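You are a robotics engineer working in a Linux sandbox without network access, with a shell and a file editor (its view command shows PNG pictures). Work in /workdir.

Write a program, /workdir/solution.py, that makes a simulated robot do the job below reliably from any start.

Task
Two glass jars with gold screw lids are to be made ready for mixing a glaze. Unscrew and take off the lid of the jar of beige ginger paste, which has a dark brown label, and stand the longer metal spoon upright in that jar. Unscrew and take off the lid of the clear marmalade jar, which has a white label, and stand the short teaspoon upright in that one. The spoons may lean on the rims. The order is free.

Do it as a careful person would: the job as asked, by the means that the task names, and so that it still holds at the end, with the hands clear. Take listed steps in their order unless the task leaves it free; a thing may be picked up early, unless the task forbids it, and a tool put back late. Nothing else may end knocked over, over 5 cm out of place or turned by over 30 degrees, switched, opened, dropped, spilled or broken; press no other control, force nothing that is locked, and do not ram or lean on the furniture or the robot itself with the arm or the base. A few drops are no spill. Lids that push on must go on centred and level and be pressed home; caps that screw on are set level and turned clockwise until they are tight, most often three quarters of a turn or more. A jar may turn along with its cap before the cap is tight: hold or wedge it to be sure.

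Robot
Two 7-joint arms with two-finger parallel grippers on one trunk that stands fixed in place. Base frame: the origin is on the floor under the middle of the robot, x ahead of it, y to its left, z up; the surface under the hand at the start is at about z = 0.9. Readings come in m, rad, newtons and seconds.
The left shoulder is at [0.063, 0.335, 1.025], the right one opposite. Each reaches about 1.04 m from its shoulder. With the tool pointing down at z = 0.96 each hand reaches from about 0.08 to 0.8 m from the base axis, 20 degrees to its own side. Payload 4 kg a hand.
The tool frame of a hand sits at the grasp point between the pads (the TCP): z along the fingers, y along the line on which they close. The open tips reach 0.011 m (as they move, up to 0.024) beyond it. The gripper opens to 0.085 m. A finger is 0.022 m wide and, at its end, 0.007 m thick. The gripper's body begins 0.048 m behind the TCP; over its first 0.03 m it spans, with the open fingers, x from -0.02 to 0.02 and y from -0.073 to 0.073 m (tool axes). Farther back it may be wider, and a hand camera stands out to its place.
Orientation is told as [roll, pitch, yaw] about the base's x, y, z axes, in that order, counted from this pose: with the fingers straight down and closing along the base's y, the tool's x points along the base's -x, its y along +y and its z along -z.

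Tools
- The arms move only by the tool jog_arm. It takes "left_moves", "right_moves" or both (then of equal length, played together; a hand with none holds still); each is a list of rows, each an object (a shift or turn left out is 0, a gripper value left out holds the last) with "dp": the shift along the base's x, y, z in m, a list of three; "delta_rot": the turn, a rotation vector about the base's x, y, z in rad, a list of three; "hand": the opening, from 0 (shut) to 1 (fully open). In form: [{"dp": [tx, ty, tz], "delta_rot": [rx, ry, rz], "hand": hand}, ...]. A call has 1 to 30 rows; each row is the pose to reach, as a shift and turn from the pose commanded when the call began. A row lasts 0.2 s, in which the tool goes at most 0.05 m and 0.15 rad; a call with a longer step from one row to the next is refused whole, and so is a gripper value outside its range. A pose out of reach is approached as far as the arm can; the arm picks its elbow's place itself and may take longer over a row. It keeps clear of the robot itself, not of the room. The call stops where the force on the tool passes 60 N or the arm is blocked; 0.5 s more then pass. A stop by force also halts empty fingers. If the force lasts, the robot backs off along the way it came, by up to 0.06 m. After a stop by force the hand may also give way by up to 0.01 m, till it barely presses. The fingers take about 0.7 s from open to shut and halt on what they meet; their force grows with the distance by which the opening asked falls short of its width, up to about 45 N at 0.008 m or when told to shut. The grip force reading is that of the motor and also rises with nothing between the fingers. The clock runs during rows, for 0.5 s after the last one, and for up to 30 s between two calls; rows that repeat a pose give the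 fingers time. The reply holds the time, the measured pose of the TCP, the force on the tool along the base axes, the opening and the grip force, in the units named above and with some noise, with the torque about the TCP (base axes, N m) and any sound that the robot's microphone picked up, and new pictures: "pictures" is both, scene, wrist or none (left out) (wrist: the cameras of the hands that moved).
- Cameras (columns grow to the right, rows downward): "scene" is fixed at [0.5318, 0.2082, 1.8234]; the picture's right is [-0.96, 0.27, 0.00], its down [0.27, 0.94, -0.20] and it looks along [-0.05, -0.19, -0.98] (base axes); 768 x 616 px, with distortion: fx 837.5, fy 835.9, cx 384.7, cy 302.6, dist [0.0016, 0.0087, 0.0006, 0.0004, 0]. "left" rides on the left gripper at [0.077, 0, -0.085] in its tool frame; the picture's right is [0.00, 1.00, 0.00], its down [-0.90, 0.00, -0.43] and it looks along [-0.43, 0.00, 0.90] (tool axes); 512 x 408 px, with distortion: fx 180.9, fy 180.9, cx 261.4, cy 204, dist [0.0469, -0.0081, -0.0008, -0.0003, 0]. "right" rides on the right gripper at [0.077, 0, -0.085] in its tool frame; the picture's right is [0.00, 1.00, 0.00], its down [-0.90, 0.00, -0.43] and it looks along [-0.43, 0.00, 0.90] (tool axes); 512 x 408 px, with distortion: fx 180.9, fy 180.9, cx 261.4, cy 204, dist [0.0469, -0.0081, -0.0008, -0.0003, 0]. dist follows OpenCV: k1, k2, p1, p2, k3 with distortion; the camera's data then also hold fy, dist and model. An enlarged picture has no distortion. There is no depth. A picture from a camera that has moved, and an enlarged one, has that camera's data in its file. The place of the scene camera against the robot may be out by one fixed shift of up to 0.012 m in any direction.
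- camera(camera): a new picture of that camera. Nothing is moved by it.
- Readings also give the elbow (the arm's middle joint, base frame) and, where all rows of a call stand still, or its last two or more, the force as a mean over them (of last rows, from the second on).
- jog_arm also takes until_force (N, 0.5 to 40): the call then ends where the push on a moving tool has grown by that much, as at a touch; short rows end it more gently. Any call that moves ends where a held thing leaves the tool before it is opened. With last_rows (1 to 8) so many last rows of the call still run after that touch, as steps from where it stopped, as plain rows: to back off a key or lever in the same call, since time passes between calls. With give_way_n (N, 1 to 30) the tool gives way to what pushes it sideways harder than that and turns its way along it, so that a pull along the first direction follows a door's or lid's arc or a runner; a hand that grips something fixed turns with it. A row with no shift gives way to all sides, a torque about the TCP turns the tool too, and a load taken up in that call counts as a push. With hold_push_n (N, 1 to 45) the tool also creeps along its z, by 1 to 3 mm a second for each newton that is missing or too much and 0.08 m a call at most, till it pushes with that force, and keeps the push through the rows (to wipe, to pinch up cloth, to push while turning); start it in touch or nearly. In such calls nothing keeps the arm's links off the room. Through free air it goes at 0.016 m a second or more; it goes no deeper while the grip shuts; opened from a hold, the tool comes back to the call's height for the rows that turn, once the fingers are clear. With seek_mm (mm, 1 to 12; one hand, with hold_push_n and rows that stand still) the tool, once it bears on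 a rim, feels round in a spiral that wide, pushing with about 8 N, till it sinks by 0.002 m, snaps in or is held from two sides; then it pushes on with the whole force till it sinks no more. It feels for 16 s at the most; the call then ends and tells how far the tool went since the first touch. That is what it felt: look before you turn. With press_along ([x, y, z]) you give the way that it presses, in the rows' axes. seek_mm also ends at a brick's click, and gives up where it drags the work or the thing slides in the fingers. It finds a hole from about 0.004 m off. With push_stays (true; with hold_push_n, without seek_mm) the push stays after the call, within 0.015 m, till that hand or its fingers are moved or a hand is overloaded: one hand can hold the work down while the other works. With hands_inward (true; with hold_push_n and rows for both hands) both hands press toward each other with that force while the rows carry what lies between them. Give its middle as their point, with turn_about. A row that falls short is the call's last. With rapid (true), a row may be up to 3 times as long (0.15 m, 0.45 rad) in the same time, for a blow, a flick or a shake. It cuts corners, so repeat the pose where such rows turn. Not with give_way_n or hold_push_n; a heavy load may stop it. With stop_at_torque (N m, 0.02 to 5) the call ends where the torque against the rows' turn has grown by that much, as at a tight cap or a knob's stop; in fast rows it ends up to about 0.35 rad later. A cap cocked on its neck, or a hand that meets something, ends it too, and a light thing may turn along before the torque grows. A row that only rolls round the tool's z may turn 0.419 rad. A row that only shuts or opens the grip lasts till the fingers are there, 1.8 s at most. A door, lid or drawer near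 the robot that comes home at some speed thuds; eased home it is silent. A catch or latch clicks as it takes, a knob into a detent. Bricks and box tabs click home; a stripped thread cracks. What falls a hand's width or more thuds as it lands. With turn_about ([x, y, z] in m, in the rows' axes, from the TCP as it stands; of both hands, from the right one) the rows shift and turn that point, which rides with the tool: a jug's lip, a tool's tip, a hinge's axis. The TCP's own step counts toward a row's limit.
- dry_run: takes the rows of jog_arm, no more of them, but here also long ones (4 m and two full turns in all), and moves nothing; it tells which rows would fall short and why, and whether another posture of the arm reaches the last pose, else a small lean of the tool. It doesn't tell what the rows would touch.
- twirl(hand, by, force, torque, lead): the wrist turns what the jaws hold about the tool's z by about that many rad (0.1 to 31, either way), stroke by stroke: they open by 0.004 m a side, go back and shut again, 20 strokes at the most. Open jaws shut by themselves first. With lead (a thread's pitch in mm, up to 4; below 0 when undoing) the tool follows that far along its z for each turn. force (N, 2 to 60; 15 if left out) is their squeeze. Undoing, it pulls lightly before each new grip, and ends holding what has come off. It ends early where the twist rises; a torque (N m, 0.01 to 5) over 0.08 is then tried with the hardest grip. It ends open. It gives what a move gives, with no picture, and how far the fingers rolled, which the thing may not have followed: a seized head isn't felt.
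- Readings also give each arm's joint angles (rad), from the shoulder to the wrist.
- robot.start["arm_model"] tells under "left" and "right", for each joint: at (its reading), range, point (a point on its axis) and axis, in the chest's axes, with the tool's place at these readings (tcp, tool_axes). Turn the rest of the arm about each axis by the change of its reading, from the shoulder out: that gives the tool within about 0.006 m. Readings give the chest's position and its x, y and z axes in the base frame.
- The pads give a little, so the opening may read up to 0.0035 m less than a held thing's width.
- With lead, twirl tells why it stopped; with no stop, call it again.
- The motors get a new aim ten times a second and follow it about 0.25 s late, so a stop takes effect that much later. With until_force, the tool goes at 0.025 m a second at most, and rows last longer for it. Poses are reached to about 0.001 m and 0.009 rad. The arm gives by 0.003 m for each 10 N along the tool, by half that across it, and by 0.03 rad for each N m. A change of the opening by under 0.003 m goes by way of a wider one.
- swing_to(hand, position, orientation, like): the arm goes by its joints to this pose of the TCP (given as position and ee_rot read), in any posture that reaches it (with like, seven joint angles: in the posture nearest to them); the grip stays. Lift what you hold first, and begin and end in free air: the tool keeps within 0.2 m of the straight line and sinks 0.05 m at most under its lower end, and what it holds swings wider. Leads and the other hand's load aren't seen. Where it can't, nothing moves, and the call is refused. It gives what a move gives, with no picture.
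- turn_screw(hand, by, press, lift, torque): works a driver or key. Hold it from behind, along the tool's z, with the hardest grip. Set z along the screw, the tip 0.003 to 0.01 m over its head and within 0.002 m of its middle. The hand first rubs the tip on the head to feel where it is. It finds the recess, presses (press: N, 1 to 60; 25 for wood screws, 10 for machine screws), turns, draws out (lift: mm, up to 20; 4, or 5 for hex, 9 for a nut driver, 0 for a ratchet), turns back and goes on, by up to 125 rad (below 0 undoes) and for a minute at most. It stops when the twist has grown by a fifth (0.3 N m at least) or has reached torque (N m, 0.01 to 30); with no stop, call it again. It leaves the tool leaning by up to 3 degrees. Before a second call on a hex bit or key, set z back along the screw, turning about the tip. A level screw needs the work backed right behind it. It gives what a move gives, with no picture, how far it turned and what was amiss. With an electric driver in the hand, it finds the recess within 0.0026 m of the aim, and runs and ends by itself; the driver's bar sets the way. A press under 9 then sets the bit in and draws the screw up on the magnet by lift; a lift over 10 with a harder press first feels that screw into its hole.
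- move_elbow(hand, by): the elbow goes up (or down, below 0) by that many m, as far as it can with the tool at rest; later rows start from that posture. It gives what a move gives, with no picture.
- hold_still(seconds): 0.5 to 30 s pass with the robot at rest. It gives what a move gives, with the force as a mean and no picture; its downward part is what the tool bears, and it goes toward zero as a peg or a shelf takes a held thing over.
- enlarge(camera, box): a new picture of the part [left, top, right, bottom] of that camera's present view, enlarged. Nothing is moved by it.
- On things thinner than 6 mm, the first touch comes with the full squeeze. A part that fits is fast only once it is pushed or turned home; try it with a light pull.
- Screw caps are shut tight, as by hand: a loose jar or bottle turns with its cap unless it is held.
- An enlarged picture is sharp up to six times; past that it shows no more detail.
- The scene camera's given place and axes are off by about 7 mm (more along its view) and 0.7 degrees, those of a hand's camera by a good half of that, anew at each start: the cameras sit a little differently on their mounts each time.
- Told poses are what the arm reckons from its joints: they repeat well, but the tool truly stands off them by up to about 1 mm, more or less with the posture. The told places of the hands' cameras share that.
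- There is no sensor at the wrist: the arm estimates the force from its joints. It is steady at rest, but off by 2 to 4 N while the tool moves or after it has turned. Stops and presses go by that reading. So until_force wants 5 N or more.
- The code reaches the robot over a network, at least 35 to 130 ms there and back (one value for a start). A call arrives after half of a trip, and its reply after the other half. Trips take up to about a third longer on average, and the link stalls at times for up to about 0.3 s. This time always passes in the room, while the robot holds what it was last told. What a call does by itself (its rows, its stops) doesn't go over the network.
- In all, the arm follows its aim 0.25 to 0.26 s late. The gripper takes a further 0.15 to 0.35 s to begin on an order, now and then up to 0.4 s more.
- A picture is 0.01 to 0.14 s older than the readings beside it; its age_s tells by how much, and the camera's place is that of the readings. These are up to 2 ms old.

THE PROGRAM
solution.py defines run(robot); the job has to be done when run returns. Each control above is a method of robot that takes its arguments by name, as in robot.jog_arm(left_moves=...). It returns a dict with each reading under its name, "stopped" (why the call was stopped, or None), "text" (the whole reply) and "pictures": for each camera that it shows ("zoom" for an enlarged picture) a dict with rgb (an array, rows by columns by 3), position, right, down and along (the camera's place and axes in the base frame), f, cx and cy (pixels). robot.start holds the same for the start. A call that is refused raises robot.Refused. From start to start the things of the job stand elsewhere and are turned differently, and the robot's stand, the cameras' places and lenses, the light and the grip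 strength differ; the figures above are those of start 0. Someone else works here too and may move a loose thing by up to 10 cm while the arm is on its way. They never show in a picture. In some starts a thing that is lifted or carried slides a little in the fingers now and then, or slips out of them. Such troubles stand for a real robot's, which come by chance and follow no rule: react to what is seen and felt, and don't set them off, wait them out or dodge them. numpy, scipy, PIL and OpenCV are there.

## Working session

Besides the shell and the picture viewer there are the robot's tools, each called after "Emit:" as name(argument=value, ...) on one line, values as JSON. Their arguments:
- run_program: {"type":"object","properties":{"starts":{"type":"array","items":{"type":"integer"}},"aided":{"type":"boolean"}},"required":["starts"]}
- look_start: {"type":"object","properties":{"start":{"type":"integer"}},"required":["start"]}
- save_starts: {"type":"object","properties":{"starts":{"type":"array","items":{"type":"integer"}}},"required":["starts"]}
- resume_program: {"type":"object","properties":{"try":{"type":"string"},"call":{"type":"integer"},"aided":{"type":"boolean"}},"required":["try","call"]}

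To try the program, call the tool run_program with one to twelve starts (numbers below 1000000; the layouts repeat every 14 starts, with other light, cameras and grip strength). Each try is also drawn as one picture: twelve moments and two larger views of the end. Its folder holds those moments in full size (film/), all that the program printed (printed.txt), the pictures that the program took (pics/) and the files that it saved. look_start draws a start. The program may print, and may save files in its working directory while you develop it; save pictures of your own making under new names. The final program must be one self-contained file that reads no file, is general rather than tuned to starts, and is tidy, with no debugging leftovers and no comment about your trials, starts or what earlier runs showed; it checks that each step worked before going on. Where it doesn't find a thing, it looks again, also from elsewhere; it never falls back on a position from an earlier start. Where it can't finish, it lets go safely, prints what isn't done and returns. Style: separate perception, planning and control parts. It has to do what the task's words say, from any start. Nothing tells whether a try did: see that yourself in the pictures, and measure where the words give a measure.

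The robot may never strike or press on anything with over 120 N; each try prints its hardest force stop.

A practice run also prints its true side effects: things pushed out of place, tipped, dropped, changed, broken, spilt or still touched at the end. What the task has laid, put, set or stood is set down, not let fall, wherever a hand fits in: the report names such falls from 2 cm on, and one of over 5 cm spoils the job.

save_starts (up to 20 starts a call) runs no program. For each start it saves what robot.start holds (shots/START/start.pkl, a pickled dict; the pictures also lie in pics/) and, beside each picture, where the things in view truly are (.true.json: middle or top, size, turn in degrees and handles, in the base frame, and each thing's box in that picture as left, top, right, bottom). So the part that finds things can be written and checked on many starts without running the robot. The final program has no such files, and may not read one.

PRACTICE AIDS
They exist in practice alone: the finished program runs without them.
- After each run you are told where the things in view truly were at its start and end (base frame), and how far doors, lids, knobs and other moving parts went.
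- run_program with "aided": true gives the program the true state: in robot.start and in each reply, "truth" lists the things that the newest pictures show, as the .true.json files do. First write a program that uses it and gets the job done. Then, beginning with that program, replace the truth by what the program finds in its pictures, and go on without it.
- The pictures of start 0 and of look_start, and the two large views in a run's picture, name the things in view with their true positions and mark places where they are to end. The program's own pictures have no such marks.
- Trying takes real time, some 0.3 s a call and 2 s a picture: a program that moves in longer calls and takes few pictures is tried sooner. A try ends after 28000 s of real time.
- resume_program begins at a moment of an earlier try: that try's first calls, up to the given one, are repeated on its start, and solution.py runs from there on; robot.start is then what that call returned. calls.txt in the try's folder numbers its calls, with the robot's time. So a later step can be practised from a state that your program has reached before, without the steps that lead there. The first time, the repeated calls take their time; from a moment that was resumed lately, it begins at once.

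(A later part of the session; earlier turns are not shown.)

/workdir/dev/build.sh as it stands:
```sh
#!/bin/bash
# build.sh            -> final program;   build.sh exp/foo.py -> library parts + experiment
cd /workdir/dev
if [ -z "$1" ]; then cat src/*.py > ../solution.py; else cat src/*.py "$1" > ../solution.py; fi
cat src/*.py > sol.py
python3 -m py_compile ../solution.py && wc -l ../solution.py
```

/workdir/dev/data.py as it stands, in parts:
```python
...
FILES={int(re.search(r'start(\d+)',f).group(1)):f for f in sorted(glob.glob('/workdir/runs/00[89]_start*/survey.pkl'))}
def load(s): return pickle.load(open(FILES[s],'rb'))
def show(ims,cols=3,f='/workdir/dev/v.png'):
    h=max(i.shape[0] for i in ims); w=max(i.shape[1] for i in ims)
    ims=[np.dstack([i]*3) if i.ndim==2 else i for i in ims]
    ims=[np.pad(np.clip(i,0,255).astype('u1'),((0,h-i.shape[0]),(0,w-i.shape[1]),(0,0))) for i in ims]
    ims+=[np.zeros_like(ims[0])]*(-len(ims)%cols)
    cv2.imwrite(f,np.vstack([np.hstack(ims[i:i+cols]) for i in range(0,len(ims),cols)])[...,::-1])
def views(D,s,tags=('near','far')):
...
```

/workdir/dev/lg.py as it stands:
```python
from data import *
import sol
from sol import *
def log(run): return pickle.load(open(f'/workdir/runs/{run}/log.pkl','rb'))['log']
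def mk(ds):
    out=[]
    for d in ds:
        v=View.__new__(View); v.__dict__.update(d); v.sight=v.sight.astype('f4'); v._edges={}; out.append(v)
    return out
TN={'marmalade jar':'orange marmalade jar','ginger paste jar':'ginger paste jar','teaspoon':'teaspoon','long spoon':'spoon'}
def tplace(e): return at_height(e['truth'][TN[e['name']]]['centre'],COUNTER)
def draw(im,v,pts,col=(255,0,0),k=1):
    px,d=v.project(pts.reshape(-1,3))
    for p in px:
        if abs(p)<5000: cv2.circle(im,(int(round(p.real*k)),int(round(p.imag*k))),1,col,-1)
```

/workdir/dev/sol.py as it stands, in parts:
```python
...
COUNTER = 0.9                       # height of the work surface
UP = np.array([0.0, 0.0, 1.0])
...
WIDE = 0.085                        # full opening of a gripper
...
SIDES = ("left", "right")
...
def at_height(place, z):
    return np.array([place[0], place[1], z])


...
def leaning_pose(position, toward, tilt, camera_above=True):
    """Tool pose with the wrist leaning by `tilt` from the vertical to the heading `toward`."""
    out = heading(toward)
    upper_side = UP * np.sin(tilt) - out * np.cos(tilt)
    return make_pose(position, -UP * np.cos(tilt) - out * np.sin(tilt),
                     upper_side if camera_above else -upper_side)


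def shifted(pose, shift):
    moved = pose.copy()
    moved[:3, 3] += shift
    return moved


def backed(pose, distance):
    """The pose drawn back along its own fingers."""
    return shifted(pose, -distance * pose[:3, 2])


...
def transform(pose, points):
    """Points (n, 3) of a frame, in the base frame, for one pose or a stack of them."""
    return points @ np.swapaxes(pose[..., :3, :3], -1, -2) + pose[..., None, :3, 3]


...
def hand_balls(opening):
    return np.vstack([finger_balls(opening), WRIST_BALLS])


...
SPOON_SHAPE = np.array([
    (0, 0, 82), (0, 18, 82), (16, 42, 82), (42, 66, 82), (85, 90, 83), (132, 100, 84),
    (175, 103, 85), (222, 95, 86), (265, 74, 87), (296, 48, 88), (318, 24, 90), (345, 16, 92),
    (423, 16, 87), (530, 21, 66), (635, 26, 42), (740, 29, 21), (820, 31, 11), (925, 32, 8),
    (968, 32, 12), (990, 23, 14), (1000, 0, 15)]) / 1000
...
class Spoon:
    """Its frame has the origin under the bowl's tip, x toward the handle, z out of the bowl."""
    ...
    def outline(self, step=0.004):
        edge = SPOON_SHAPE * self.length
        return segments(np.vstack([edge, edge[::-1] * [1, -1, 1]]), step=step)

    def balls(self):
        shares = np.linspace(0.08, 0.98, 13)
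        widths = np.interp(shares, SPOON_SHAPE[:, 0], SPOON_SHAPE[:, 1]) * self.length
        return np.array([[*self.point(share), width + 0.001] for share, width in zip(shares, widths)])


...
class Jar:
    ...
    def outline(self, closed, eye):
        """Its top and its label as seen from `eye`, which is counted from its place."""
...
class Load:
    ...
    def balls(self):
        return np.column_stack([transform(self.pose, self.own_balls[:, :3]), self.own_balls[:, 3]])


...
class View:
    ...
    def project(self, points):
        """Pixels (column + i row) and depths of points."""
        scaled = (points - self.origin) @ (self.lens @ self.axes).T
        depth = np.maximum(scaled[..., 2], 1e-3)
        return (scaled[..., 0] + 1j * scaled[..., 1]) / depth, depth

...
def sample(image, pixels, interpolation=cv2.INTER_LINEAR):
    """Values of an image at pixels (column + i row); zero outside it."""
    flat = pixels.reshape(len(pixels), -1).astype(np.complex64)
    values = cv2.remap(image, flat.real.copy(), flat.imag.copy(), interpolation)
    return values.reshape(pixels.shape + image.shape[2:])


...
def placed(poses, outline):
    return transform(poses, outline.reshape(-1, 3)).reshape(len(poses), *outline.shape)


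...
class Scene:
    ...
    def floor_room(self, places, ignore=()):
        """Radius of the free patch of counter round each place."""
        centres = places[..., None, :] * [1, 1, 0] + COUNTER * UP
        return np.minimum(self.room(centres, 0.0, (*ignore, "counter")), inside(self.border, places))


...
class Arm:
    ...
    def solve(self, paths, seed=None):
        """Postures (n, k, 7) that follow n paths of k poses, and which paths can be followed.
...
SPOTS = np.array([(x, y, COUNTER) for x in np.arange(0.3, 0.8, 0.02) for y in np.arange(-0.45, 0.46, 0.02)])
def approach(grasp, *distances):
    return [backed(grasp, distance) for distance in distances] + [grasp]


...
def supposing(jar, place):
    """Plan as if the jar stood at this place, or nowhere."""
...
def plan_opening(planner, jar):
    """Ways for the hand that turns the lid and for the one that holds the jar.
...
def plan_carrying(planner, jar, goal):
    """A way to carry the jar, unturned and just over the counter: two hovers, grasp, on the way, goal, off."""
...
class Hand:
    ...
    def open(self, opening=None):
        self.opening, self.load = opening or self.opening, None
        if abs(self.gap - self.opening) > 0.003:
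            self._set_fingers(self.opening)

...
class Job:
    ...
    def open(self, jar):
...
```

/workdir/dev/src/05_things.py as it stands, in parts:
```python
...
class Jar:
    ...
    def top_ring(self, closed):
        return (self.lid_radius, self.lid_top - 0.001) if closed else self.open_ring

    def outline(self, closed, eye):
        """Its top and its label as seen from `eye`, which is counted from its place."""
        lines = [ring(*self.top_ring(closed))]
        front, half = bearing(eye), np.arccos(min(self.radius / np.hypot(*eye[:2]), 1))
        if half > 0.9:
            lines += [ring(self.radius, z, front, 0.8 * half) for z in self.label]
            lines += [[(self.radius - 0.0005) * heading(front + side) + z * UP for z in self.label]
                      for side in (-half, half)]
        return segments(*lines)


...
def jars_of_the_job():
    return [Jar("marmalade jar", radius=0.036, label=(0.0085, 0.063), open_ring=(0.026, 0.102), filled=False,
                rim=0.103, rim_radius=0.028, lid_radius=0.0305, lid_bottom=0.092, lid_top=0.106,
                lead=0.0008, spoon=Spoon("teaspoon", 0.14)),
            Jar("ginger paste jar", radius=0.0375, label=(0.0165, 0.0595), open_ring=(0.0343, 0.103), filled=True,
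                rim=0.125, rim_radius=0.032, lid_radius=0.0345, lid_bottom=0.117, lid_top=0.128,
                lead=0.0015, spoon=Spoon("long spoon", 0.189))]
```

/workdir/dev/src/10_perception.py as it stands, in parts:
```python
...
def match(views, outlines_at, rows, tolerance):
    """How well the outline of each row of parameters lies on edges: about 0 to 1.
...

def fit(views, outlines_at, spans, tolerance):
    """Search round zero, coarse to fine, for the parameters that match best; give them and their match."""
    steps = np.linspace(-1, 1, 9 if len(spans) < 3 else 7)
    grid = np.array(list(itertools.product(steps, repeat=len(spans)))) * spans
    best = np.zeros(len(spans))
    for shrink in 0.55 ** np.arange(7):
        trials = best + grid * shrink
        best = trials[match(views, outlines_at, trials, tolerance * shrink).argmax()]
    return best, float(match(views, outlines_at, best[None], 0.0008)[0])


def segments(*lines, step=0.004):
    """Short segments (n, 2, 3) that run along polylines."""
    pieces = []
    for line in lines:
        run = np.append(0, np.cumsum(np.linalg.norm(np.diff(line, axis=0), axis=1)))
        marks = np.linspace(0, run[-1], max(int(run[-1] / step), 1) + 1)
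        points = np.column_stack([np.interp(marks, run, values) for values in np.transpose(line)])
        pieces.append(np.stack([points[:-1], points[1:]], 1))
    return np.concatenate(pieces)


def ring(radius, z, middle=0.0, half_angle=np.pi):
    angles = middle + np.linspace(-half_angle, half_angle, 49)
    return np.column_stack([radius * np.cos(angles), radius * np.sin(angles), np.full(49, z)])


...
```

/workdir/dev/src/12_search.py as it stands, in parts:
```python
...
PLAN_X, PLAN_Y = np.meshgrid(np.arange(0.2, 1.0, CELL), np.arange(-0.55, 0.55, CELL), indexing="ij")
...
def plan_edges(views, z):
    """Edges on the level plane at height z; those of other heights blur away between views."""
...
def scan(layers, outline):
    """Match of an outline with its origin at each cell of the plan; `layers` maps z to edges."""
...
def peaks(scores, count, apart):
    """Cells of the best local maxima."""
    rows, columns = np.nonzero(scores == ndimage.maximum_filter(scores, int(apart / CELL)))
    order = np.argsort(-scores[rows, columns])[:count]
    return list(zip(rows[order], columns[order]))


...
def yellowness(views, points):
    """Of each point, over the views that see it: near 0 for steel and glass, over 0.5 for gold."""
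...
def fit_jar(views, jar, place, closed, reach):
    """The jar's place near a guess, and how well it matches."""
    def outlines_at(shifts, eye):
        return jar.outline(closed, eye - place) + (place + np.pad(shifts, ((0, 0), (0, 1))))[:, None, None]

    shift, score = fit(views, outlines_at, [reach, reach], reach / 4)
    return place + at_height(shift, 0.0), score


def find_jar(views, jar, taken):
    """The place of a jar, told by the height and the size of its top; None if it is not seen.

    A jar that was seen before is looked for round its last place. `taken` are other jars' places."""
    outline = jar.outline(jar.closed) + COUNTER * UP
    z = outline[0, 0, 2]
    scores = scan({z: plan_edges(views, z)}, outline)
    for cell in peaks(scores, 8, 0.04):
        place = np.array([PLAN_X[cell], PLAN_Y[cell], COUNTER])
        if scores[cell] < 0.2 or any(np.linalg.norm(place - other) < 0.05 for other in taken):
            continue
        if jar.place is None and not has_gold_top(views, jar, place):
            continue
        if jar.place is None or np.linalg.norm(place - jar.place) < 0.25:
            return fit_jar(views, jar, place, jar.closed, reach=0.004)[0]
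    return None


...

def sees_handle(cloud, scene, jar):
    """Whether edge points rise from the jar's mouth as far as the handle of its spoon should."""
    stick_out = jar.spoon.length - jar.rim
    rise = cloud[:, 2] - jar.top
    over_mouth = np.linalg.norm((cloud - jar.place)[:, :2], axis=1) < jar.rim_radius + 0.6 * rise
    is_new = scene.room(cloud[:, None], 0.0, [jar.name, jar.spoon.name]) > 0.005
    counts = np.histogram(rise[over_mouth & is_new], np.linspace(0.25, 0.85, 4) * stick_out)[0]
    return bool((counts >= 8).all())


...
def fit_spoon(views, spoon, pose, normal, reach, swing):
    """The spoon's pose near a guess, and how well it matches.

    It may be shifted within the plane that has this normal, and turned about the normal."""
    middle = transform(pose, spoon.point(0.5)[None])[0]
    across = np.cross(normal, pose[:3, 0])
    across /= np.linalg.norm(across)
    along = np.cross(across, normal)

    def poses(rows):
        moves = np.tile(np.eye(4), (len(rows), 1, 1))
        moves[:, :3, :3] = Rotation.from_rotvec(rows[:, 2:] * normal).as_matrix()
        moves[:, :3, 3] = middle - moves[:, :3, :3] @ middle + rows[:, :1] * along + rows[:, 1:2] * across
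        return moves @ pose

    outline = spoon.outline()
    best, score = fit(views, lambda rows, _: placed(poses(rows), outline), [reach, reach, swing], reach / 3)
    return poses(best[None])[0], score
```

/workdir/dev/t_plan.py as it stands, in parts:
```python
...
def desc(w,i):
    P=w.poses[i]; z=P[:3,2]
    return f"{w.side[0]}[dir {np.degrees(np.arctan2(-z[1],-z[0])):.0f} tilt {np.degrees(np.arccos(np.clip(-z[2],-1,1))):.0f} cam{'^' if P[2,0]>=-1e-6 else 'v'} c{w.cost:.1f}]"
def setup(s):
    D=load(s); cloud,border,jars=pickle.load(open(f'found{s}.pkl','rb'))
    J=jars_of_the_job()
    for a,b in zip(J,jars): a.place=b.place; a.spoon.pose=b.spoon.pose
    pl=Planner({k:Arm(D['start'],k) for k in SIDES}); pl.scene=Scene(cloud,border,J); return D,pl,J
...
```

```bash
cd /workdir/dev && cat > ed.py <<'EOF'
def sub(f,a,b,cnt=1):
    f='/workdir/dev/src/'+f; s=open(f).read(); assert s.count(a)>=1,(f,a); open(f,'w').write(s.replace(a,b,cnt))
def between(f,a,b,new):
    f='/workdir/dev/src/'+f; s=open(f).read(); i=s.index(a); j=s.index(b,i+1) if b else len(s); open(f,'w').write(s[:i]+new+s[j:])
EOF
python3 - <<'EOF'
from ed import *
between('10_perception.py','def fit(views','def segments(','''def fit(views, outlines_at, spans, count):
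    """Search round zero, coarse to fine, for the parameters that match best; give them and their match.

    The first parameter is a length. The first grid has `count` values of each, within +- its span."""
    best, steps = np.zeros(len(spans)), 2 * np.array(spans) / (count - 1)
    while steps[0] > 0.0001:
        grid = np.array(list(itertools.product(np.arange(count) - (count - 1) / 2, repeat=len(spans))))
        trials = best + grid * steps
        best = trials[match(views, outlines_at, trials, steps[0]).argmax()]
        steps, count = 0.55 * steps, 7
    return best, float(match(views, outlines_at, best[None], 0.0008)[0])


''')
sub('12_search.py','[reach, reach, swing], reach / 3)','[reach, reach, swing], 7)')
sub('12_search.py','fit(views, outlines_at, [reach, reach], reach / 4)','fit(views, outlines_at, [reach, reach], int(reach / 0.001) + 1)')
sub('05_things.py','''            lines += [ring(self.radius, z, front, 0.8 * half) for z in self.label]
''','''            lines += [ring(self.radius, z, front, 0.8 * half) for z in self.label]
            lines += [ring(self.lid_radius, self.lid_bottom + 0.0015, front, 0.8 * half)] if closed else []
''')
between('12_search.py','def find_jar(','def sees_handle(','''def jar_sightings(views, jar, closed):
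    """Places where the top of the jar, closed or open, seems to be, with the match of the whole jar there."""
    radius, z = jar.top_ring(closed)
    scores = scan({z: plan_edges(views, COUNTER + z)}, segments(ring(radius, z)))
    places = [np.array([PLAN_X[cell], PLAN_Y[cell], COUNTER]) for cell in peaks(scores, 6, 0.04)]
    return [fit_jar(views, jar, place, closed, 0.004) for place in places
            if has_yellow_top(views, jar, place, closed) == (closed or jar.filled)]


def has_yellow_top(views, jar, place, closed):
    """The lids are gold and the paste is beige; through the open marmalade jar the counter shows."""
    radius, z = jar.top_ring(closed)
    return np.median(yellowness(views, place + ring(0.7 * radius, z))) > 0.22


''')
EOF
./build.sh >/dev/null; cat > t1.py <<'EOF'
from lg import *
J=jars_of_the_job()
def rep(tag,vs,truth):
    for j in J:
        p=at_height(truth[j.name],COUNTER); out=''
        for closed in (True,False):
            radius,z=j.top_ring(closed)
            scores=scan({z:plan_edges(vs,COUNTER+z)},segments(ring(radius,z)))
            R=[]
            for cell in peaks(scores,6,.04):
                q=np.array([PLAN_X[cell],PLAN_Y[cell],COUNTER]); q,s=fit_jar(vs,j,q,closed,.004)
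                R.append((s,np.linalg.norm(q-p),np.median(yellowness(vs,q+ring(.7*radius,z))),scores[cell]))
            R.sort(reverse=True)
            out+=(' C ' if closed else ' O ')+' '.join(f'[{s:.2f} r{r:.2f} d{d*1000:.0f} y{y:.2f}]' for s,d,y,r in R[:2])
        print(tag,j.name[:4],out,flush=True)
if sys.argv[1]=='a':
    L=log('012_start0')
    for i in (0,9,45,51,89,95,125,139):
        e=L[i]; rep(i,mk(e['views']),{k:e['truth'][v]['centre'] for k,v in TN.items() if v in e['truth']})
else:
    for s in FILES:
        D=load(s); T={}
        for t in D['truth'] if isinstance(D['truth'],list) else D['truth'].values(): T[t['name']]=t
        rep(s,views(D,s),{k:T[v]['centre'] for k,v in TN.items() if v in T})
EOF
(python3 t1.py a > p1.log 2>&1 &  python3 t1.py b > p2.log 2>&1; wait); cat p1.log p2.log
```

```text
0 marm  C [0.58 r0.64 d2 y0.44] [0.44 r0.42 d209 y0.48] O [0.53 r0.61 d1 y0.44] [0.40 r0.33 d209 y0.49]
0 ging  C [0.52 r0.62 d2 y0.48] [0.33 r0.20 d212 y0.21] O [0.47 r0.48 d2 y0.47] [0.40 r0.44 d213 y0.41]
9 marm  C [0.45 r0.44 d2 y0.07] [0.44 r0.42 d216 y0.48] O [0.52 r0.55 d3 y0.08] [0.40 r0.32 d216 y0.49]
9 ging  C [0.52 r0.62 d2 y0.48] [0.18 r0.18 d143 y-0.18] O [0.46 r0.47 d2 y0.47] [0.33 r0.30 d222 y0.08]
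45 marm  C [0.44 r0.37 d206 y0.32] [0.44 r0.49 d3 y0.08] O [0.58 r0.67 d3 y0.08] [0.39 r0.30 d204 y0.33]
45 ging  C [0.34 r0.35 d17 y0.31] [0.20 r0.26 d204 y0.08] O [0.63 r0.60 d3 y0.33] [0.31 r0.36 d211 y0.07]
51 marm  C [0.44 r0.40 d2 y0.08] [0.39 r0.39 d206 y0.33] O [0.52 r0.53 d2 y0.08] [0.33 r0.28 d205 y0.33]
51 ging  C [0.29 r0.14 d210 y0.07] [0.27 r0.17 d3 y0.31] O [0.52 r0.59 d2 y0.34] [0.32 r0.29 d211 y0.08]
89 marm  C [0.43 r0.38 d206 y0.32] [0.43 r0.44 d3 y0.07] O [0.55 r0.59 d2 y0.07] [0.34 r0.29 d212 y0.32]
89 ging  C [0.35 r0.37 d15 y0.31] [0.19 r0.24 d199 y0.07] O [0.62 r0.63 d2 y0.32] [0.33 r0.36 d211 y0.07]
95 marm  C [0.46 r0.39 d206 y0.32] [0.43 r0.45 d3 y0.07] O [0.55 r0.63 d3 y0.07] [0.34 r0.33 d211 y0.31]
95 ging  C [0.34 r0.31 d16 y0.30] [0.20 r0.32 d161 y0.16] O [0.65 r0.63 d3 y0.32] [0.28 r0.32 d212 y0.07]
125 marm  C [0.46 r0.43 d2 y0.08] [0.39 r0.39 d201 y0.34] O [0.54 r0.56 d2 y0.08] [0.27 r0.29 d209 y0.34]
125 ging  C [0.32 r0.16 d205 y0.07] [0.27 r0.23 d6 y0.32] O [0.53 r0.58 d2 y0.34] [0.32 r0.31 d206 y0.07]
139 marm  C [0.45 r0.49 d3 y0.08] [0.44 r0.37 d200 y0.33] O [0.59 r0.68 d4 y0.08] [0.32 r0.29 d206 y0.32]
139 ging  C [0.33 r0.34 d17 y0.31] [0.17 r0.24 d116 y0.53] O [0.63 r0.61 d3 y0.33] [0.31 r0.35 d206 y0.08]
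1 marm  C [0.55 r0.62 d2 y0.43] [0.36 r0.24 d325 y0.43] O [0.51 r0.59 d1 y0.44] [0.36 r0.18 d325 y0.43]
1 ging  C [0.43 r0.39 d2 y0.44] [0.25 r0.18 d322 y0.23] O [0.39 r0.42 d321 y0.41] [0.33 r0.26 d7 y0.44]
10 marm  C [0.57 r0.63 d1 y0.49] [0.46 r0.22 d451 y0.48] O [0.53 r0.59 d1 y0.50] [0.47 r0.14 d451 y0.46]
10 ging  C [0.54 r0.54 d1 y0.48] [0.34 r0.19 d449 y0.28] O [0.47 r0.26 d1 y0.48] [0.40 r0.42 d449 y0.45]
11 marm  C [0.53 r0.59 d1 y0.49] [0.45 r0.41 d225 y0.43] O [0.49 r0.58 d0 y0.49] [0.44 r0.32 d225 y0.42]
11 ging  C [0.58 r0.67 d1 y0.43] [0.26 r0.18 d222 y0.36] O [0.49 r0.46 d1 y0.42] [0.35 r0.40 d222 y0.47]
12 marm  C [0.59 r0.54 d3 y0.55] [0.37 r0.33 d141 y0.49] O [0.53 r0.52 d2 y0.56] [0.36 r0.28 d139 y0.48]
12 ging  C [0.45 r0.55 d3 y0.49] [0.33 r0.17 d135 y0.45] O [0.41 r0.38 d136 y0.50] [0.40 r0.41 d3 y0.49]
13 marm  C [0.51 r0.63 d2 y0.45] [0.43 r0.35 d335 y0.48] O [0.49 r0.60 d3 y0.46] [0.42 r0.29 d337 y0.48]
13 ging  C [0.53 r0.52 d1 y0.50] [0.29 r0.26 d332 y0.21] O [0.46 r0.34 d1 y0.48] [0.40 r0.48 d335 y0.43]
14 marm  C [0.60 r0.64 d1 y0.41] [0.49 r0.48 d210 y0.46] O [0.57 r0.62 d1 y0.42] [0.45 r0.37 d210 y0.46]
14 ging  C [0.58 r0.64 d2 y0.46] [0.30 r0.19 d212 y0.22] O [0.55 r0.52 d2 y0.46] [0.41 r0.44 d212 y0.39]
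16 marm  C [0.52 r0.58 d1 y0.51] [0.25 r0.24 d329 y0.49] O [0.49 r0.59 d1 y0.52] [0.30 r0.18 d325 y0.48]
16 ging  C [0.41 r0.41 d3 y0.48] [0.26 r0.22 d317 y0.28] O [0.35 r0.40 d319 y0.46] [0.23 r0.22 d13 y0.47]
17 marm  C [0.56 r0.74 d2 y0.31] [0.42 r0.33 d384 y0.49] O [0.46 r0.58 d2 y0.33] [0.42 r0.24 d384 y0.48]
17 ging  C [0.53 r0.58 d3 y0.50] [0.26 r0.20 d379 y0.20] O [0.44 r0.35 d5 y0.49] [0.36 r0.45 d381 y0.31]
18 marm  C [0.50 r0.53 d3 y0.49] [0.40 r0.40 d253 y0.53] O [0.55 r0.69 d2 y0.51] [0.39 r0.33 d253 y0.52]
18 ging  C [0.52 r0.53 d4 y0.54] [0.28 r0.17 d250 y0.30] O [0.40 r0.38 d6 y0.54] [0.36 r0.40 d252 y0.47]
5 marm  C [0.47 r0.52 d2 y0.41] [0.42 r0.42 d172 y0.46] O [0.48 r0.61 d1 y0.45] [0.38 r0.33 d172 y0.46]
5 ging  C [0.48 r0.50 d2 y0.45] [0.27 r0.16 d170 y0.22] O [0.46 r0.46 d2 y0.46] [0.32 r0.37 d167 y0.36]
6 marm  C [0.58 r0.71 d1 y0.35] [0.43 r0.38 d382 y0.47] O [0.51 r0.60 d1 y0.35] [0.36 r0.31 d385 y0.47]
6 ging  C [0.52 r0.66 d2 y0.47] [0.30 r0.23 d379 y0.21] O [0.44 r0.42 d2 y0.47] [0.40 r0.48 d381 y0.38]
7 marm  C [0.45 r0.47 d2 y0.52] [0.37 r0.43 d233 y0.48] O [0.47 r0.57 d1 y0.52] [0.34 r0.36 d232 y0.47]
7 ging  C [0.43 r0.50 d3 y0.48] [0.28 r0.19 d227 y0.30] O [0.38 r0.42 d4 y0.48] [0.35 r0.35 d229 y0.46]
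8 marm  C [0.56 r0.68 d1 y0.44] [0.40 r0.35 d328 y0.48] O [0.50 r0.62 d1 y0.46] [0.37 r0.29 d327 y0.49]
8 ging  C [0.49 r0.59 d4 y0.50] [0.29 r0.23 d322 y0.20] O [0.42 r0.38 d4 y0.48] [0.39 r0.47 d324 y0.42]
9 marm  C [0.52 r0.53 d2 y0.51] [0.42 r0.43 d205 y0.51] O [0.54 r0.65 d1 y0.52] [0.38 r0.37 d206 y0.52]
9 ging  C [0.49 r0.57 d2 y0.54] [0.29 r0.17 d206 y0.27] O [0.43 r0.41 d1 y0.52] [0.32 r0.40 d206 y0.46]
```

```bash
cd /workdir/dev && cat > t1.py <<'EOF'
from lg import *
L=log('012_start0'); ims=[]; sp=Spoon('x',.189)
for i,e in enumerate(L):
    if e['kind']=='spoon' and abs(e['normal'][2])<.999:
        print(i,round(e['time']),len(e['views']),round(e['score'],2))
        if i in (40,41,43,88,92,94):
          for v in mk(e['views']):
            im=v.rgb.copy(); draw(im,v,placed(e['guess'][None],sp.outline())[0,:,0],(255,0,0)); draw(im,v,placed(e['result'][None],sp.outline())[0,:,0],(0,255,0)); ims.append(im)
show(ims[:9],3)
EOF
python3 t1.py
```

```text
40 741 2 0.39
41 743 2 0.43
43 771 1 0.55
87 1514 2 0.47
88 1516 2 0.44
92 1596 1 0.65
94 1598 1 0.58
133 2298 2 0.38
134 2300 2 0.37
142 2452 1 0.61
144 2454 1 0.63
```

View /workdir/dev/v.png

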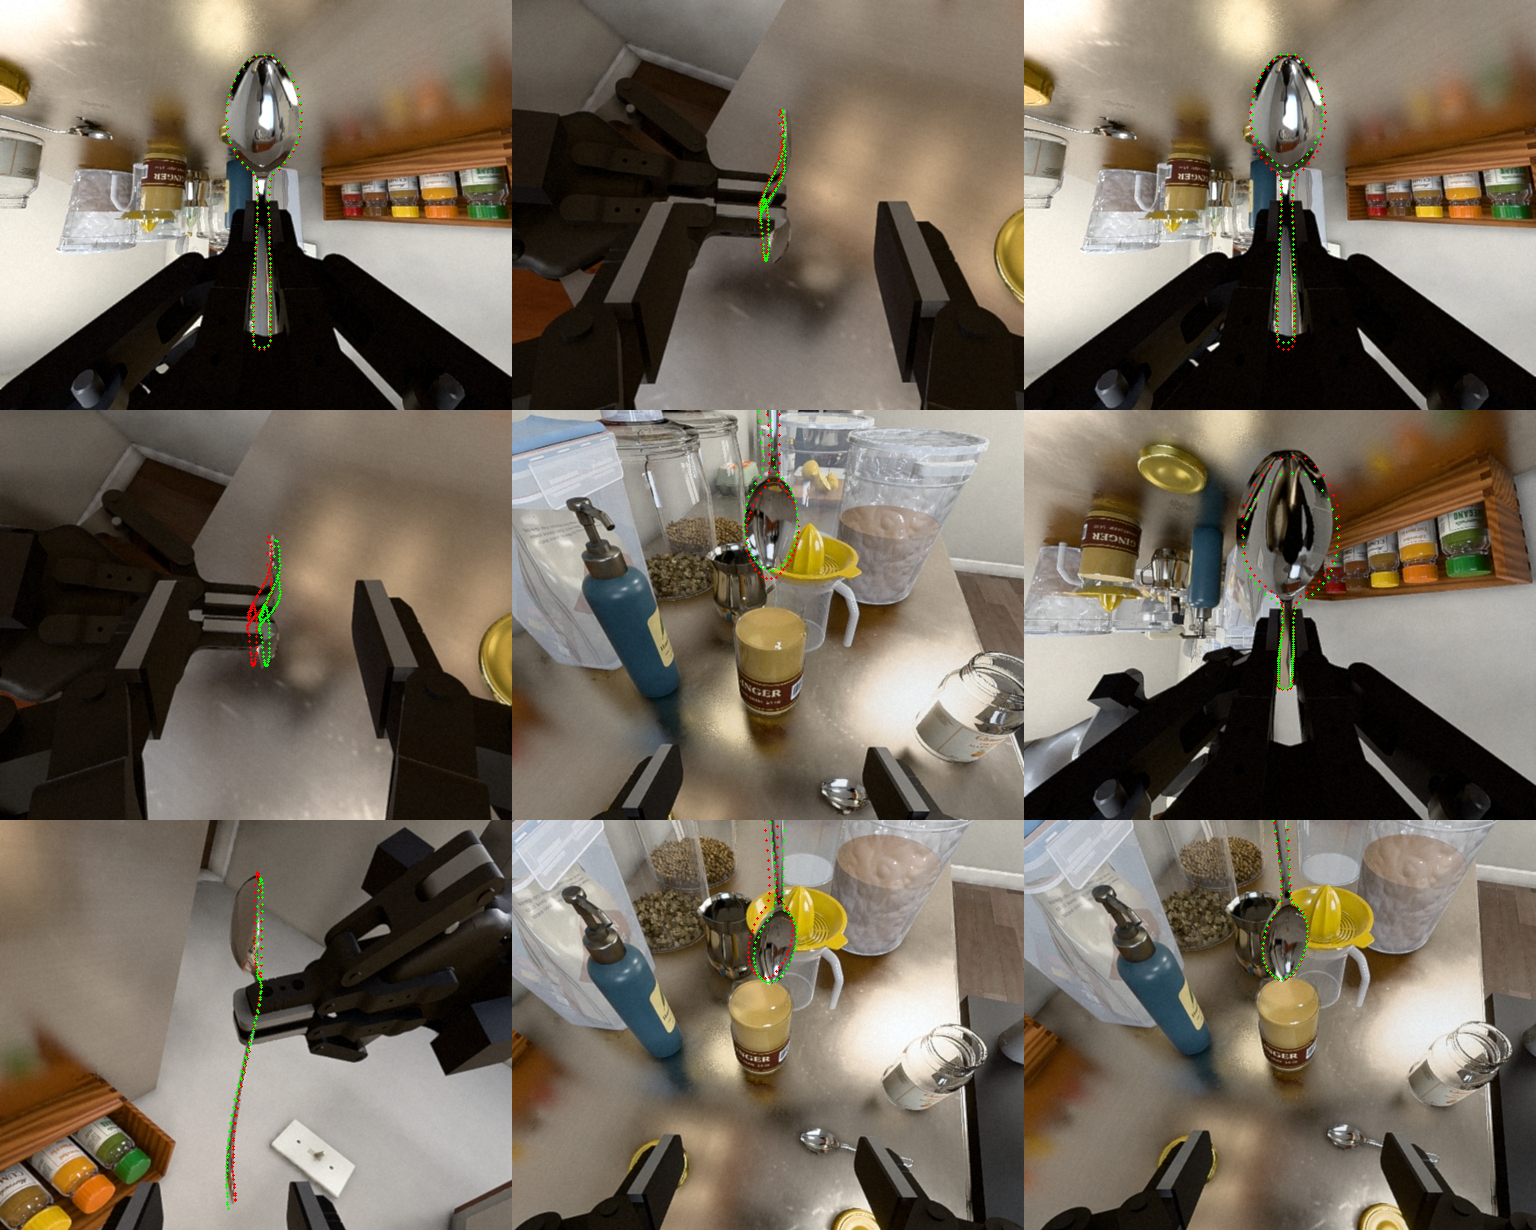

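```bash
cd /workdir/dev && cat > t1.py <<'EOF'
from lg import *
L=log('012_start0'); ims=[]
for i in (2,3,37,38,39):
    e=L[i]; sp=Spoon('x',.189 if 'long' in e['name'] else .14); v=mk(e['views'])[0]
    # rectify on the spoon's surface
    S,W=np.meshgrid(np.arange(-.05,1.05,.001),np.arange(-.125,.125,.001))
    H=np.interp(S,SPOON_SHAPE[:,0],SPOON_SHAPE[:,2])
    P=transform(e['result'],np.dstack([S,W,H]).reshape(-1,3)*sp.length).reshape(*S.shape,3)
    im=sample(v.rgb,v.project(P)[0]).copy()
    for s,w,h in SPOON_SHAPE:
        for g in(-1,1): cv2.circle(im,(int(s*1000+50),int(125+g*w*1000)),2,(255,0,0),-1)
    ims.append(im)
show(ims,1)
EOF
python3 t1.py
```

```text
(no output)
```

View /workdir/dev/v.png

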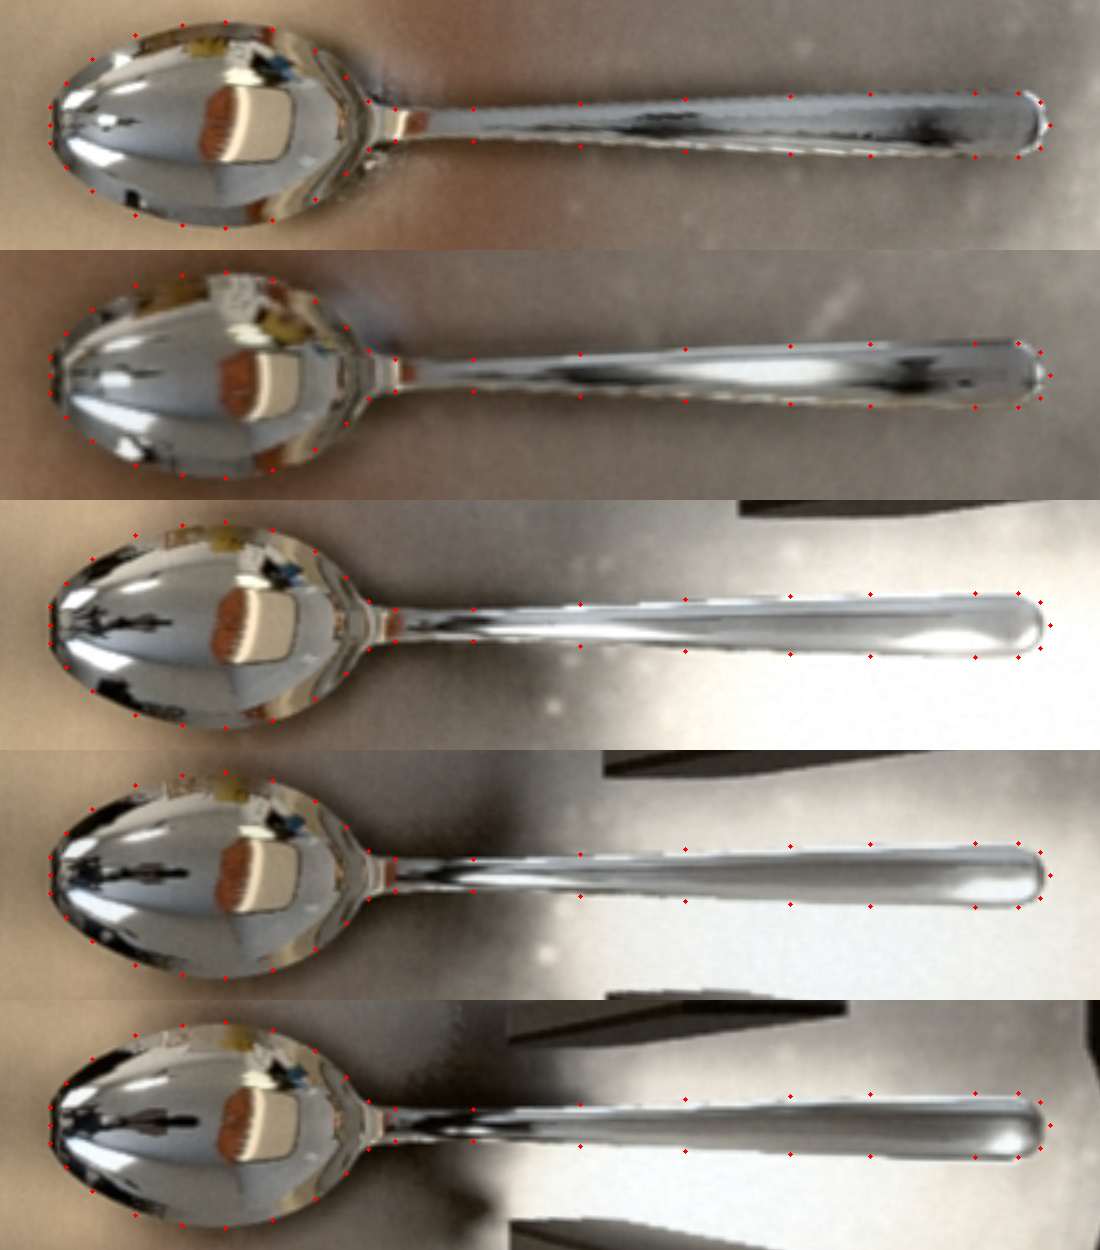

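```bash
cd /workdir/dev && grep -n "refused" ../runs/012_start0/log.txt | cut -c1-400; grep -n -B6 "refused" ../runs/012_start0/log.txt | cut -c1-140 | head -8; grep -m1 -o "STOP.*" ../runs/012_start0/log.txt; cat > t1.py <<'EOF'
from t_plan import *
D,pl,J=setup(17); jar=J[1]; print(jar.place,J[0].place)
J[0].closed=False
shifts = SPOTS - jar.place
lines = jar.place + shifts[:, None] * np.linspace(0, 1, 40)[:, None]
room = pl.scene.floor_room(lines, [jar.name]) - jar.radius
least, last = room.min(1), room[:, -1]
costs = (np.linalg.norm(shifts, axis=1) + 1.5 * np.abs(SPOTS[:, 0] - 0.5) - 3 * np.minimum(last, 0.08) - 20 * np.minimum(least, 0.01))
usable = [index for index in np.argsort(costs) if least[index] > min(room[0, 0], 0) - 0.005]
print(len(usable),room[0,0])
for i in usable[:24:2]:
    spot=SPOTS[i]; r=''
    try:
        c=plan_carrying(pl,jar,spot); r+=desc(c,2)
    except Setback as e: r+='nocarry'
    try:
        with supposing(jar,spot): plan_opening(pl,jar); r+=' open ok'
    except Setback as e: r+=' noopen'
    print(spot[:2],least[i].round(4),last[i].round(3),r)
EOF
python3 t1.py; sed -n 1,40p t_scene.py
```

```text
186:1532s #972 SETBACK swing_to was refused: it found no way there; nothing moved
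180-1504s #957 > begin right [0.724 0.144 1.146] dir -117 tilt 66 cost 1.6
181-1514s #962 spoon long held 2 score 0.47 turn 1.1 err [0. 1. 1.] -> [ 2.  1. -2.]
182-1516s #965 spoon long held 2 score 0.44 turn 1.6 err [ 2.  1. -2.] -> [ 6.  1. -2.]
183-1520s #967 shut right 0.0033 F [0.5 1.7 1.7]
184-1532s #971 > lower_into 
185-1532s #971 > begin right [ 0.728 -0.052  1.233] dir -165 tilt 50 cost 1.8
186:1532s #972 SETBACK swing_to was refused: it found no way there; nothing moved
STOP right jog_arm stopped in row 1 (right hand): the force on the tool changed by as much as was asked; the commanded pose now lies on the row's line, as far along as t
[ 0.695 -0.103  0.9  ] [ 0.33  -0.217  0.9  ]
63 0.008159527182579042
[ 0.52 -0.07] 0.0024 0.028 nocarry open ok
[ 0.68 -0.11] 0.0082 0.013 r[dir -150 tilt 22 cam^ c1.0] noopen
[ 0.7  -0.11] 0.0082 0.012 r[dir -150 tilt 22 cam^ c1.0] noopen
[ 0.54 -0.07] 0.0018 0.023 nocarry open ok
[ 0.5  -0.05] 0.0004 0.018 nocarry open ok
[ 0.48 -0.05] 0.0012 0.023 nocarry open ok
[ 0.48 -0.07] -0.0007 0.031 nocarry open ok
[ 0.44 -0.05] 0.0021 0.043 nocarry open ok
[ 0.52 -0.05] -0.0003 0.013 nocarry open ok
[ 0.64 -0.09] 0.0011 0.013 r[dir -142 tilt 22 cam^ c1.3] noopen
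[ 0.4  -0.05] 0.0017 0.066 nocarry open ok
[ 0.54 -0.05] -0.0013 0.008 nocarry open ok
from t_plan import *
def hmap(pl,J,D=None):
    sc=pl.scene; H=(sc.distance==0).sum(2)*5
    im=cv2.applyColorMap(np.clip(H,0,255).astype('u1'),cv2.COLORMAP_JET)[...,::-1].copy(); im[H==0]=255
    X,Y=np.meshgrid(np.arange(H.shape[0])*.005+sc.CORNER[0],np.arange(H.shape[1])*.005+sc.CORNER[1],indexing='ij')
    im[(inside(sc.border,np.dstack([X,Y]))<0)&(H==0)]=200
    k=3; im=cv2.resize(im,None,fx=k,fy=k,interpolation=cv2.INTER_NEAREST)
    for x,y,r,top in sc.posts(): cv2.circle(im,(int((y-sc.CORNER[1])/.005*k+1),int((x-sc.CORNER[0])/.005*k+1)),int(r/.005*k),(255,0,255),1)
    return im[::-1,::-1][60:-50,120:-60]
if __name__=='__main__':
    ims=[]
    for s in [int(a) for a in sys.argv[1:]]:
        D,pl,J=setup(s); im=hmap(pl,J).copy(); cv2.putText(im,str(s),(5,25),0,1,(0,0,0),2); ims.append(im)
    show(ims,2)
```

```bash
cd /workdir/dev && python3 t_scene.py 17 16 && cat > t1.py <<'EOF'
from t_plan import *
D,pl,J=setup(17); jar=J[1]; goal=np.array([.52,-.07,.9])
with supposing(jar,None):
  for toward,tilt in itertools.product(np.radians(np.arange(180,270,7.5)),np.radians([12,22,32])):
    grasp = leaning_pose(jar.place + (jar.lid_top - 0.029) * UP, toward, tilt)
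    carry = [shifted(grasp, (goal - jar.place) * share) for share in np.linspace(0.125, 1, 8)]
    P=np.array([*approach(grasp, 0.08, 0.04), *carry, backed(carry[-1], 0.08)]); B=hand_balls(WIDE)
    r=pl.scene.room(transform(P,B[:,:3]),B[:,3])
    if r[:3].min()>0.003: print(round(np.degrees(toward)),round(np.degrees(tilt)),(r*1000).round(),[pl.arms[s].solve(P[None])[1][0] for s in SIDES])
EOF
python3 t1.py
```

```text
Traceback (most recent call last):
  File "/workdir/dev/t1.py", line 5, in <module>
    grasp = leaning_pose(jar.place + (jar.lid_top - 0.029) * UP, toward, tilt)
                         ~~~~~~~~~~^~~~~~~~~~~~~~~~~~~~~~~~~~~~
TypeError: unsupported operand type(s) for +: 'NoneType' and 'float'
```

View /workdir/dev/v.png

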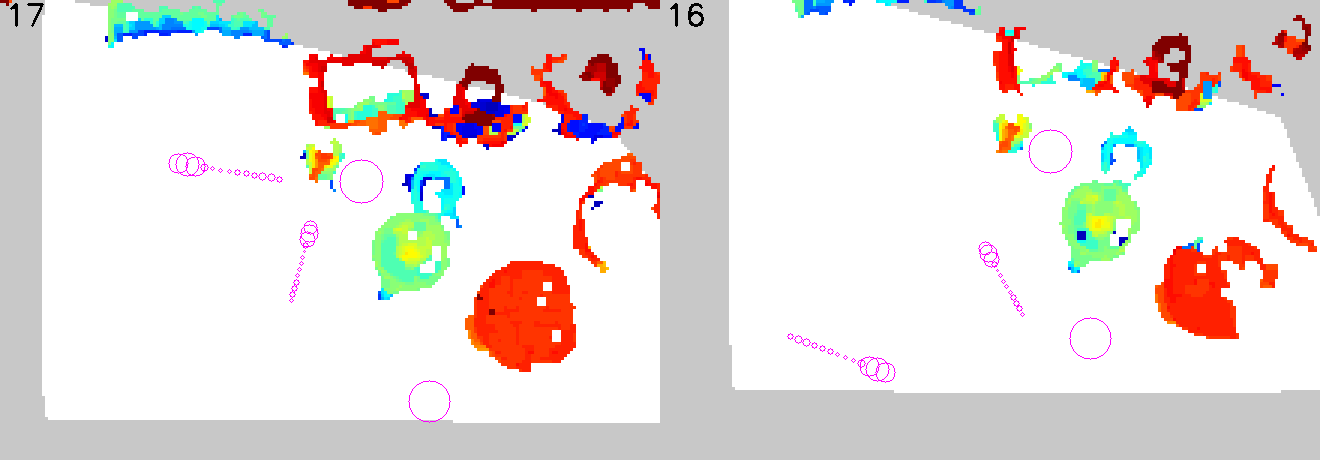

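```bash
cd /workdir/dev && cat > t1.py <<'EOF'
from t_plan import *
D,pl,J=setup(17); jar=J[1]; p=jar.place
for goal in (np.array([.52,-.07,.9]),np.array([.52,-.01,.9])):
 print(goal)
 with supposing(jar,None):
  for toward,tilt in itertools.product(np.radians(np.arange(180,290,7.5)),np.radians([0,12,22,32])):
    grasp = leaning_pose(p + (jar.lid_top - 0.029) * UP, toward, tilt)
    carry = [shifted(grasp, (goal - p) * share) for share in np.linspace(0.125, 1, 8)]
    P=np.array([*approach(grasp, 0.08, 0.04), *carry, backed(carry[-1], 0.08)]); B=hand_balls(WIDE)
    r=pl.scene.room(transform(P,B[:,:3]),B[:,3])
    if r[:3].min()>0.005: print(round(np.degrees(toward)),round(np.degrees(tilt)),(r*1000).round(),[bool(pl.arms[s].solve(P[None])[1][0]) for s in SIDES])
EOF
python3 t1.py
```

```text
[ 0.52 -0.07  0.9 ]
195 12 [ 28.  17.   6.  12.  10.  -1. -10. -12. -12.  -6.   6.  45.] [False, True]
195 22 [ 43.  22.   6.  19.   3.  -4. -12. -12. -12.  -6.   4.  42.] [False, True]
195 32 [ 38.  27.   6.  12.  -3.  -8. -12. -12. -12.  -6.   1.  40.] [True, True]
202 12 [ 28.  22.  10.   6.  14.   3.  -4. -11. -11.  -7.   4.  43.] [False, True]
202 22 [ 50.  28.  12.  24.   9.  -2.  -6. -12. -12.  -8.   3.  41.] [False, True]
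202 32 [ 43.  33.  10.  14.   1.  -7.  -9. -12. -12. -10.   0.  36.] [False, True]
210 22 [ 54.  33.  17.  19.  15.   2.  -4. -10. -10.  -9.   2.  39.] [False, True]
210 32 [ 48.  32.   7.   7.   8.  -4.  -7. -11. -12. -12.  -1.  33.] [False, True]
218 22 [51. 39. 14. 16. 20.  8. -3. -8. -8. -8. -1. 37.] [False, True]
218 32 [ 50.  32.   8.   0.  10.   1.  -8.  -8.  -9. -11.  -2.  32.] [False, True]
225 22 [48. 44. 13. 16. 15. 14.  2. -8. -4. -4. -3. 36.] [False, True]
225 32 [ 44.  32.   6.  -1.   5.   4.  -5. -11.  -8. -10.  -5.  29.] [False, True]
232 22 [46. 41. 12. 16. 13. 17.  8. -2. -3. -2. -2. 34.] [False, True]
232 32 [39. 34. 10. -1. -1.  2. -1. -8. -8. -7. -7. 27.] [False, True]
240 22 [45. 35. 13. 16. 13. 15. 11.  4. -1.  2.  3. 33.] [False, True]
240 32 [36. 30. 16.  0. -2.  2. -3. -3. -7. -4. -4. 27.] [False, True]
248 22 [39. 26. 15. 20. 13. 12. 14. 10.  3.  6.  6. 34.] [False, True]
248 32 [35. 27. 20.  7. -2.  0. -1. -2. -3. -0.  0. 26.] [False, True]
255 22 [30. 18. 12. 16. 13. 12. 14. 12.  9. 11. 11. 35.] [False, True]
255 32 [34. 24. 14.  9. -0. -1. -3. -5.  2.  4.  4. 26.] [False, True]
262 22 [21. 11.  9. 10. 11. 12. 13. 13. 15. 16. 18. 38.] [False, True]
262 32 [27. 18. 10.  2.  4. -1. -1. -4. -1.  9. 11. 27.] [False, True]
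270 22 [13.  6.  5.  4.  6.  6. 12. 12. 15. 21. 25. 41.] [False, True]
270 32 [19.  9.  6. -2. -1. -1. -2. -4. -2.  8. 14. 30.] [False, True]
278 12 [12.  5.  7.  6.  7.  7. 12. 21. 28. 34. 39. 57.] [False, False]
285 12 [14.  8.  5.  3.  2.  3.  6. 17. 26. 35. 39. 61.] [False, False]
[ 0.52 -0.01  0.9 ]
195 12 [28. 17.  6.  5.  9.  9.  6. 13. 21. 36. 53. 82.] [False, True]
195 22 [43. 22.  6. 21. 10.  3.  2. 11. 19. 35. 54. 83.] [False, True]
195 32 [38. 27.  6. 14.  3. -3. -1.  7. 18. 35. 54. 81.] [True, True]
202 12 [28. 22. 10.  1.  7.  9.  9. 15. 23. 35. 52. 79.] [False, True]
202 22 [50. 28. 12. 20. 17.  8.  3. 11. 19. 34. 51. 79.] [False, True]
202 32 [43. 33. 10. 14.  9.  1. -1.  7. 16. 32. 51. 76.] [False, True]
210 22 [54. 33. 17. 19. 23. 14.  7. 13. 21. 33. 50. 75.] [False, True]
210 32 [48. 32.  7. 12. 15.  7.  1.  8. 16. 31. 48. 72.] [False, True]
218 22 [51. 39. 14. 19. 22. 20. 13. 16. 24. 34. 50. 72.] [False, True]
218 32 [50. 32.  8.  5. 16. 13.  6. 10. 19. 30. 47. 68.] [False, True]
225 22 [48. 44. 13. 19. 21. 27. 20. 20. 27. 37. 51. 71.] [False, True]
225 32 [44. 32.  6.  1. 12. 15. 13. 14. 22. 32. 46. 64.] [False, True]
232 22 [46. 41. 12. 20. 20. 27. 27. 25. 31. 41. 54. 71.] [False, True]
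232 32 [39. 34. 10.  3.  4. 15. 13. 18. 25. 33. 47. 62.] [False, True]
240 22 [45. 35. 13. 19. 18. 26. 30. 30. 37. 47. 57. 72.] [False, True]
240 32 [36. 30. 16.  2.  1. 14. 14. 14. 27. 37. 49. 61.] [False, True]
248 22 [39. 26. 15. 20. 20. 23. 29. 30. 35. 49. 62. 75.] [False, True]
248 32 [35. 27. 20.  7.  3.  7. 14. 14. 20. 37. 51. 63.] [False, True]
255 22 [30. 18. 12. 20. 18. 22. 29. 30. 34. 45. 62. 78.] [False, True]
255 32 [34. 24. 14. 14.  1.  4. 16. 14. 16. 30. 46. 65.] [False, True]
262 22 [21. 11.  9. 16. 18. 20. 27. 30. 33. 42. 57. 82.] [False, True]
262 32 [27. 18. 10.  9.  6.  5. 12. 14. 16. 25. 43. 69.] [False, True]
270 22 [13.  6.  5. 10. 12. 16. 25. 32. 33. 41. 53. 87.] [False, True]
270 32 [19.  9.  6.  3. 10.  4. 12. 17. 16. 23. 37. 73.] [False, True]
278 12 [12.  5.  7.  8.  7.  8. 21. 38. 50. 59. 69. 79.] [False, False]
285 12 [14.  8.  5.  3.  1.  5. 20. 35. 51. 58. 69. 72.] [False, False]
```

```bash
cd /workdir/dev && cat > t1.py <<'EOF'
from t_plan import *
D,pl,J=setup(17); jar=J[1]; p=jar.place; print(pl.scene.cupboard)
for goal in (np.array([.52,-.07,.9]),):
 with supposing(jar,None):
  for toward,tilt in itertools.product(np.radians([210,225,240,255,262]),np.radians([22,32])):
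    grasp = leaning_pose(p + (jar.lid_top - 0.029) * UP, toward, tilt)
    carry = [shifted(grasp, (goal - p) * share) for share in np.linspace(0.125, 1, 8)]
    P=np.array([*approach(grasp, 0.08, 0.04), *carry, backed(carry[-1], 0.08)]); B=hand_balls(WIDE)
    arm=pl.arms['right']; Q,ok=arm.solve(P[None]); c,r=arm.balls(Q[0],B)
    rr=pl.scene.room(c[:,:,None],r[:,None]); k=np.unravel_index(rr.argmin(),rr.shape)
    print(round(np.degrees(toward)),round(np.degrees(tilt)),(rr.min(1)*1000).round(),k,len(B),c[k],r[k[1]])
EOF
python3 t1.py
```

```text
[0.631 1.398]
210 22 [ 17.  33.  17.  19.  15.   2.  -4. -10. -10.  -9.   2.  39.] (np.int64(8), np.int64(3)) 31 [ 0.583 -0.123  1.014] 0.012
210 32 [ 48.  32.   7.   7.   8.  -4.  -7. -11. -12. -12.  -1.  33.] (np.int64(9), np.int64(5)) 31 [ 0.551 -0.134  1.034] 0.017
225 22 [ 5. 27. 13. 16. 15. 14.  2. -8. -4. -4. -3. 36.] (np.int64(7), np.int64(5)) 31 [ 0.615 -0.134  1.038] 0.017
225 32 [ 44.  32.   6.  -1.   5.   4.  -5. -11.  -8. -10.  -5.  29.] (np.int64(7), np.int64(5)) 31 [ 0.61  -0.138  1.034] 0.017
240 22 [-18.  16.  13.  16.  13.  15.  11.   4.  -1.   2.   3.  33.] (np.int64(0), np.int64(40)) 31 [ 0.617 -0.202  1.369] 0.05
240 32 [17. 30. 16.  0. -2.  2. -3. -3. -7. -4. -4. 27.] (np.int64(8), np.int64(5)) 31 [ 0.602 -0.126  1.034] 0.017
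255 22 [-22.  15.  12.  16.  13.  12.  14.  12.   9.  11.  11.  35.] (np.int64(0), np.int64(40)) 31 [ 0.652 -0.217  1.37 ] 0.05
255 32 [ 3. 24. 14.  9. -0. -1. -3. -5.  2.  2.  4. 26.] (np.int64(7), np.int64(21)) 31 [ 0.573 -0.164  1.061] 0.018
262 22 [-23.  12.   9.  10.  12.  12.  13.  13.  15.  16.  17.  38.] (np.int64(0), np.int64(40)) 31 [ 0.67  -0.221  1.371] 0.05
262 32 [ 3. 18. 10.  3.  4. -1. -1. -3. -0.  2.  2. 27.] (np.int64(7), np.int64(19)) 31 [ 0.565 -0.163  1.061] 0.018
```

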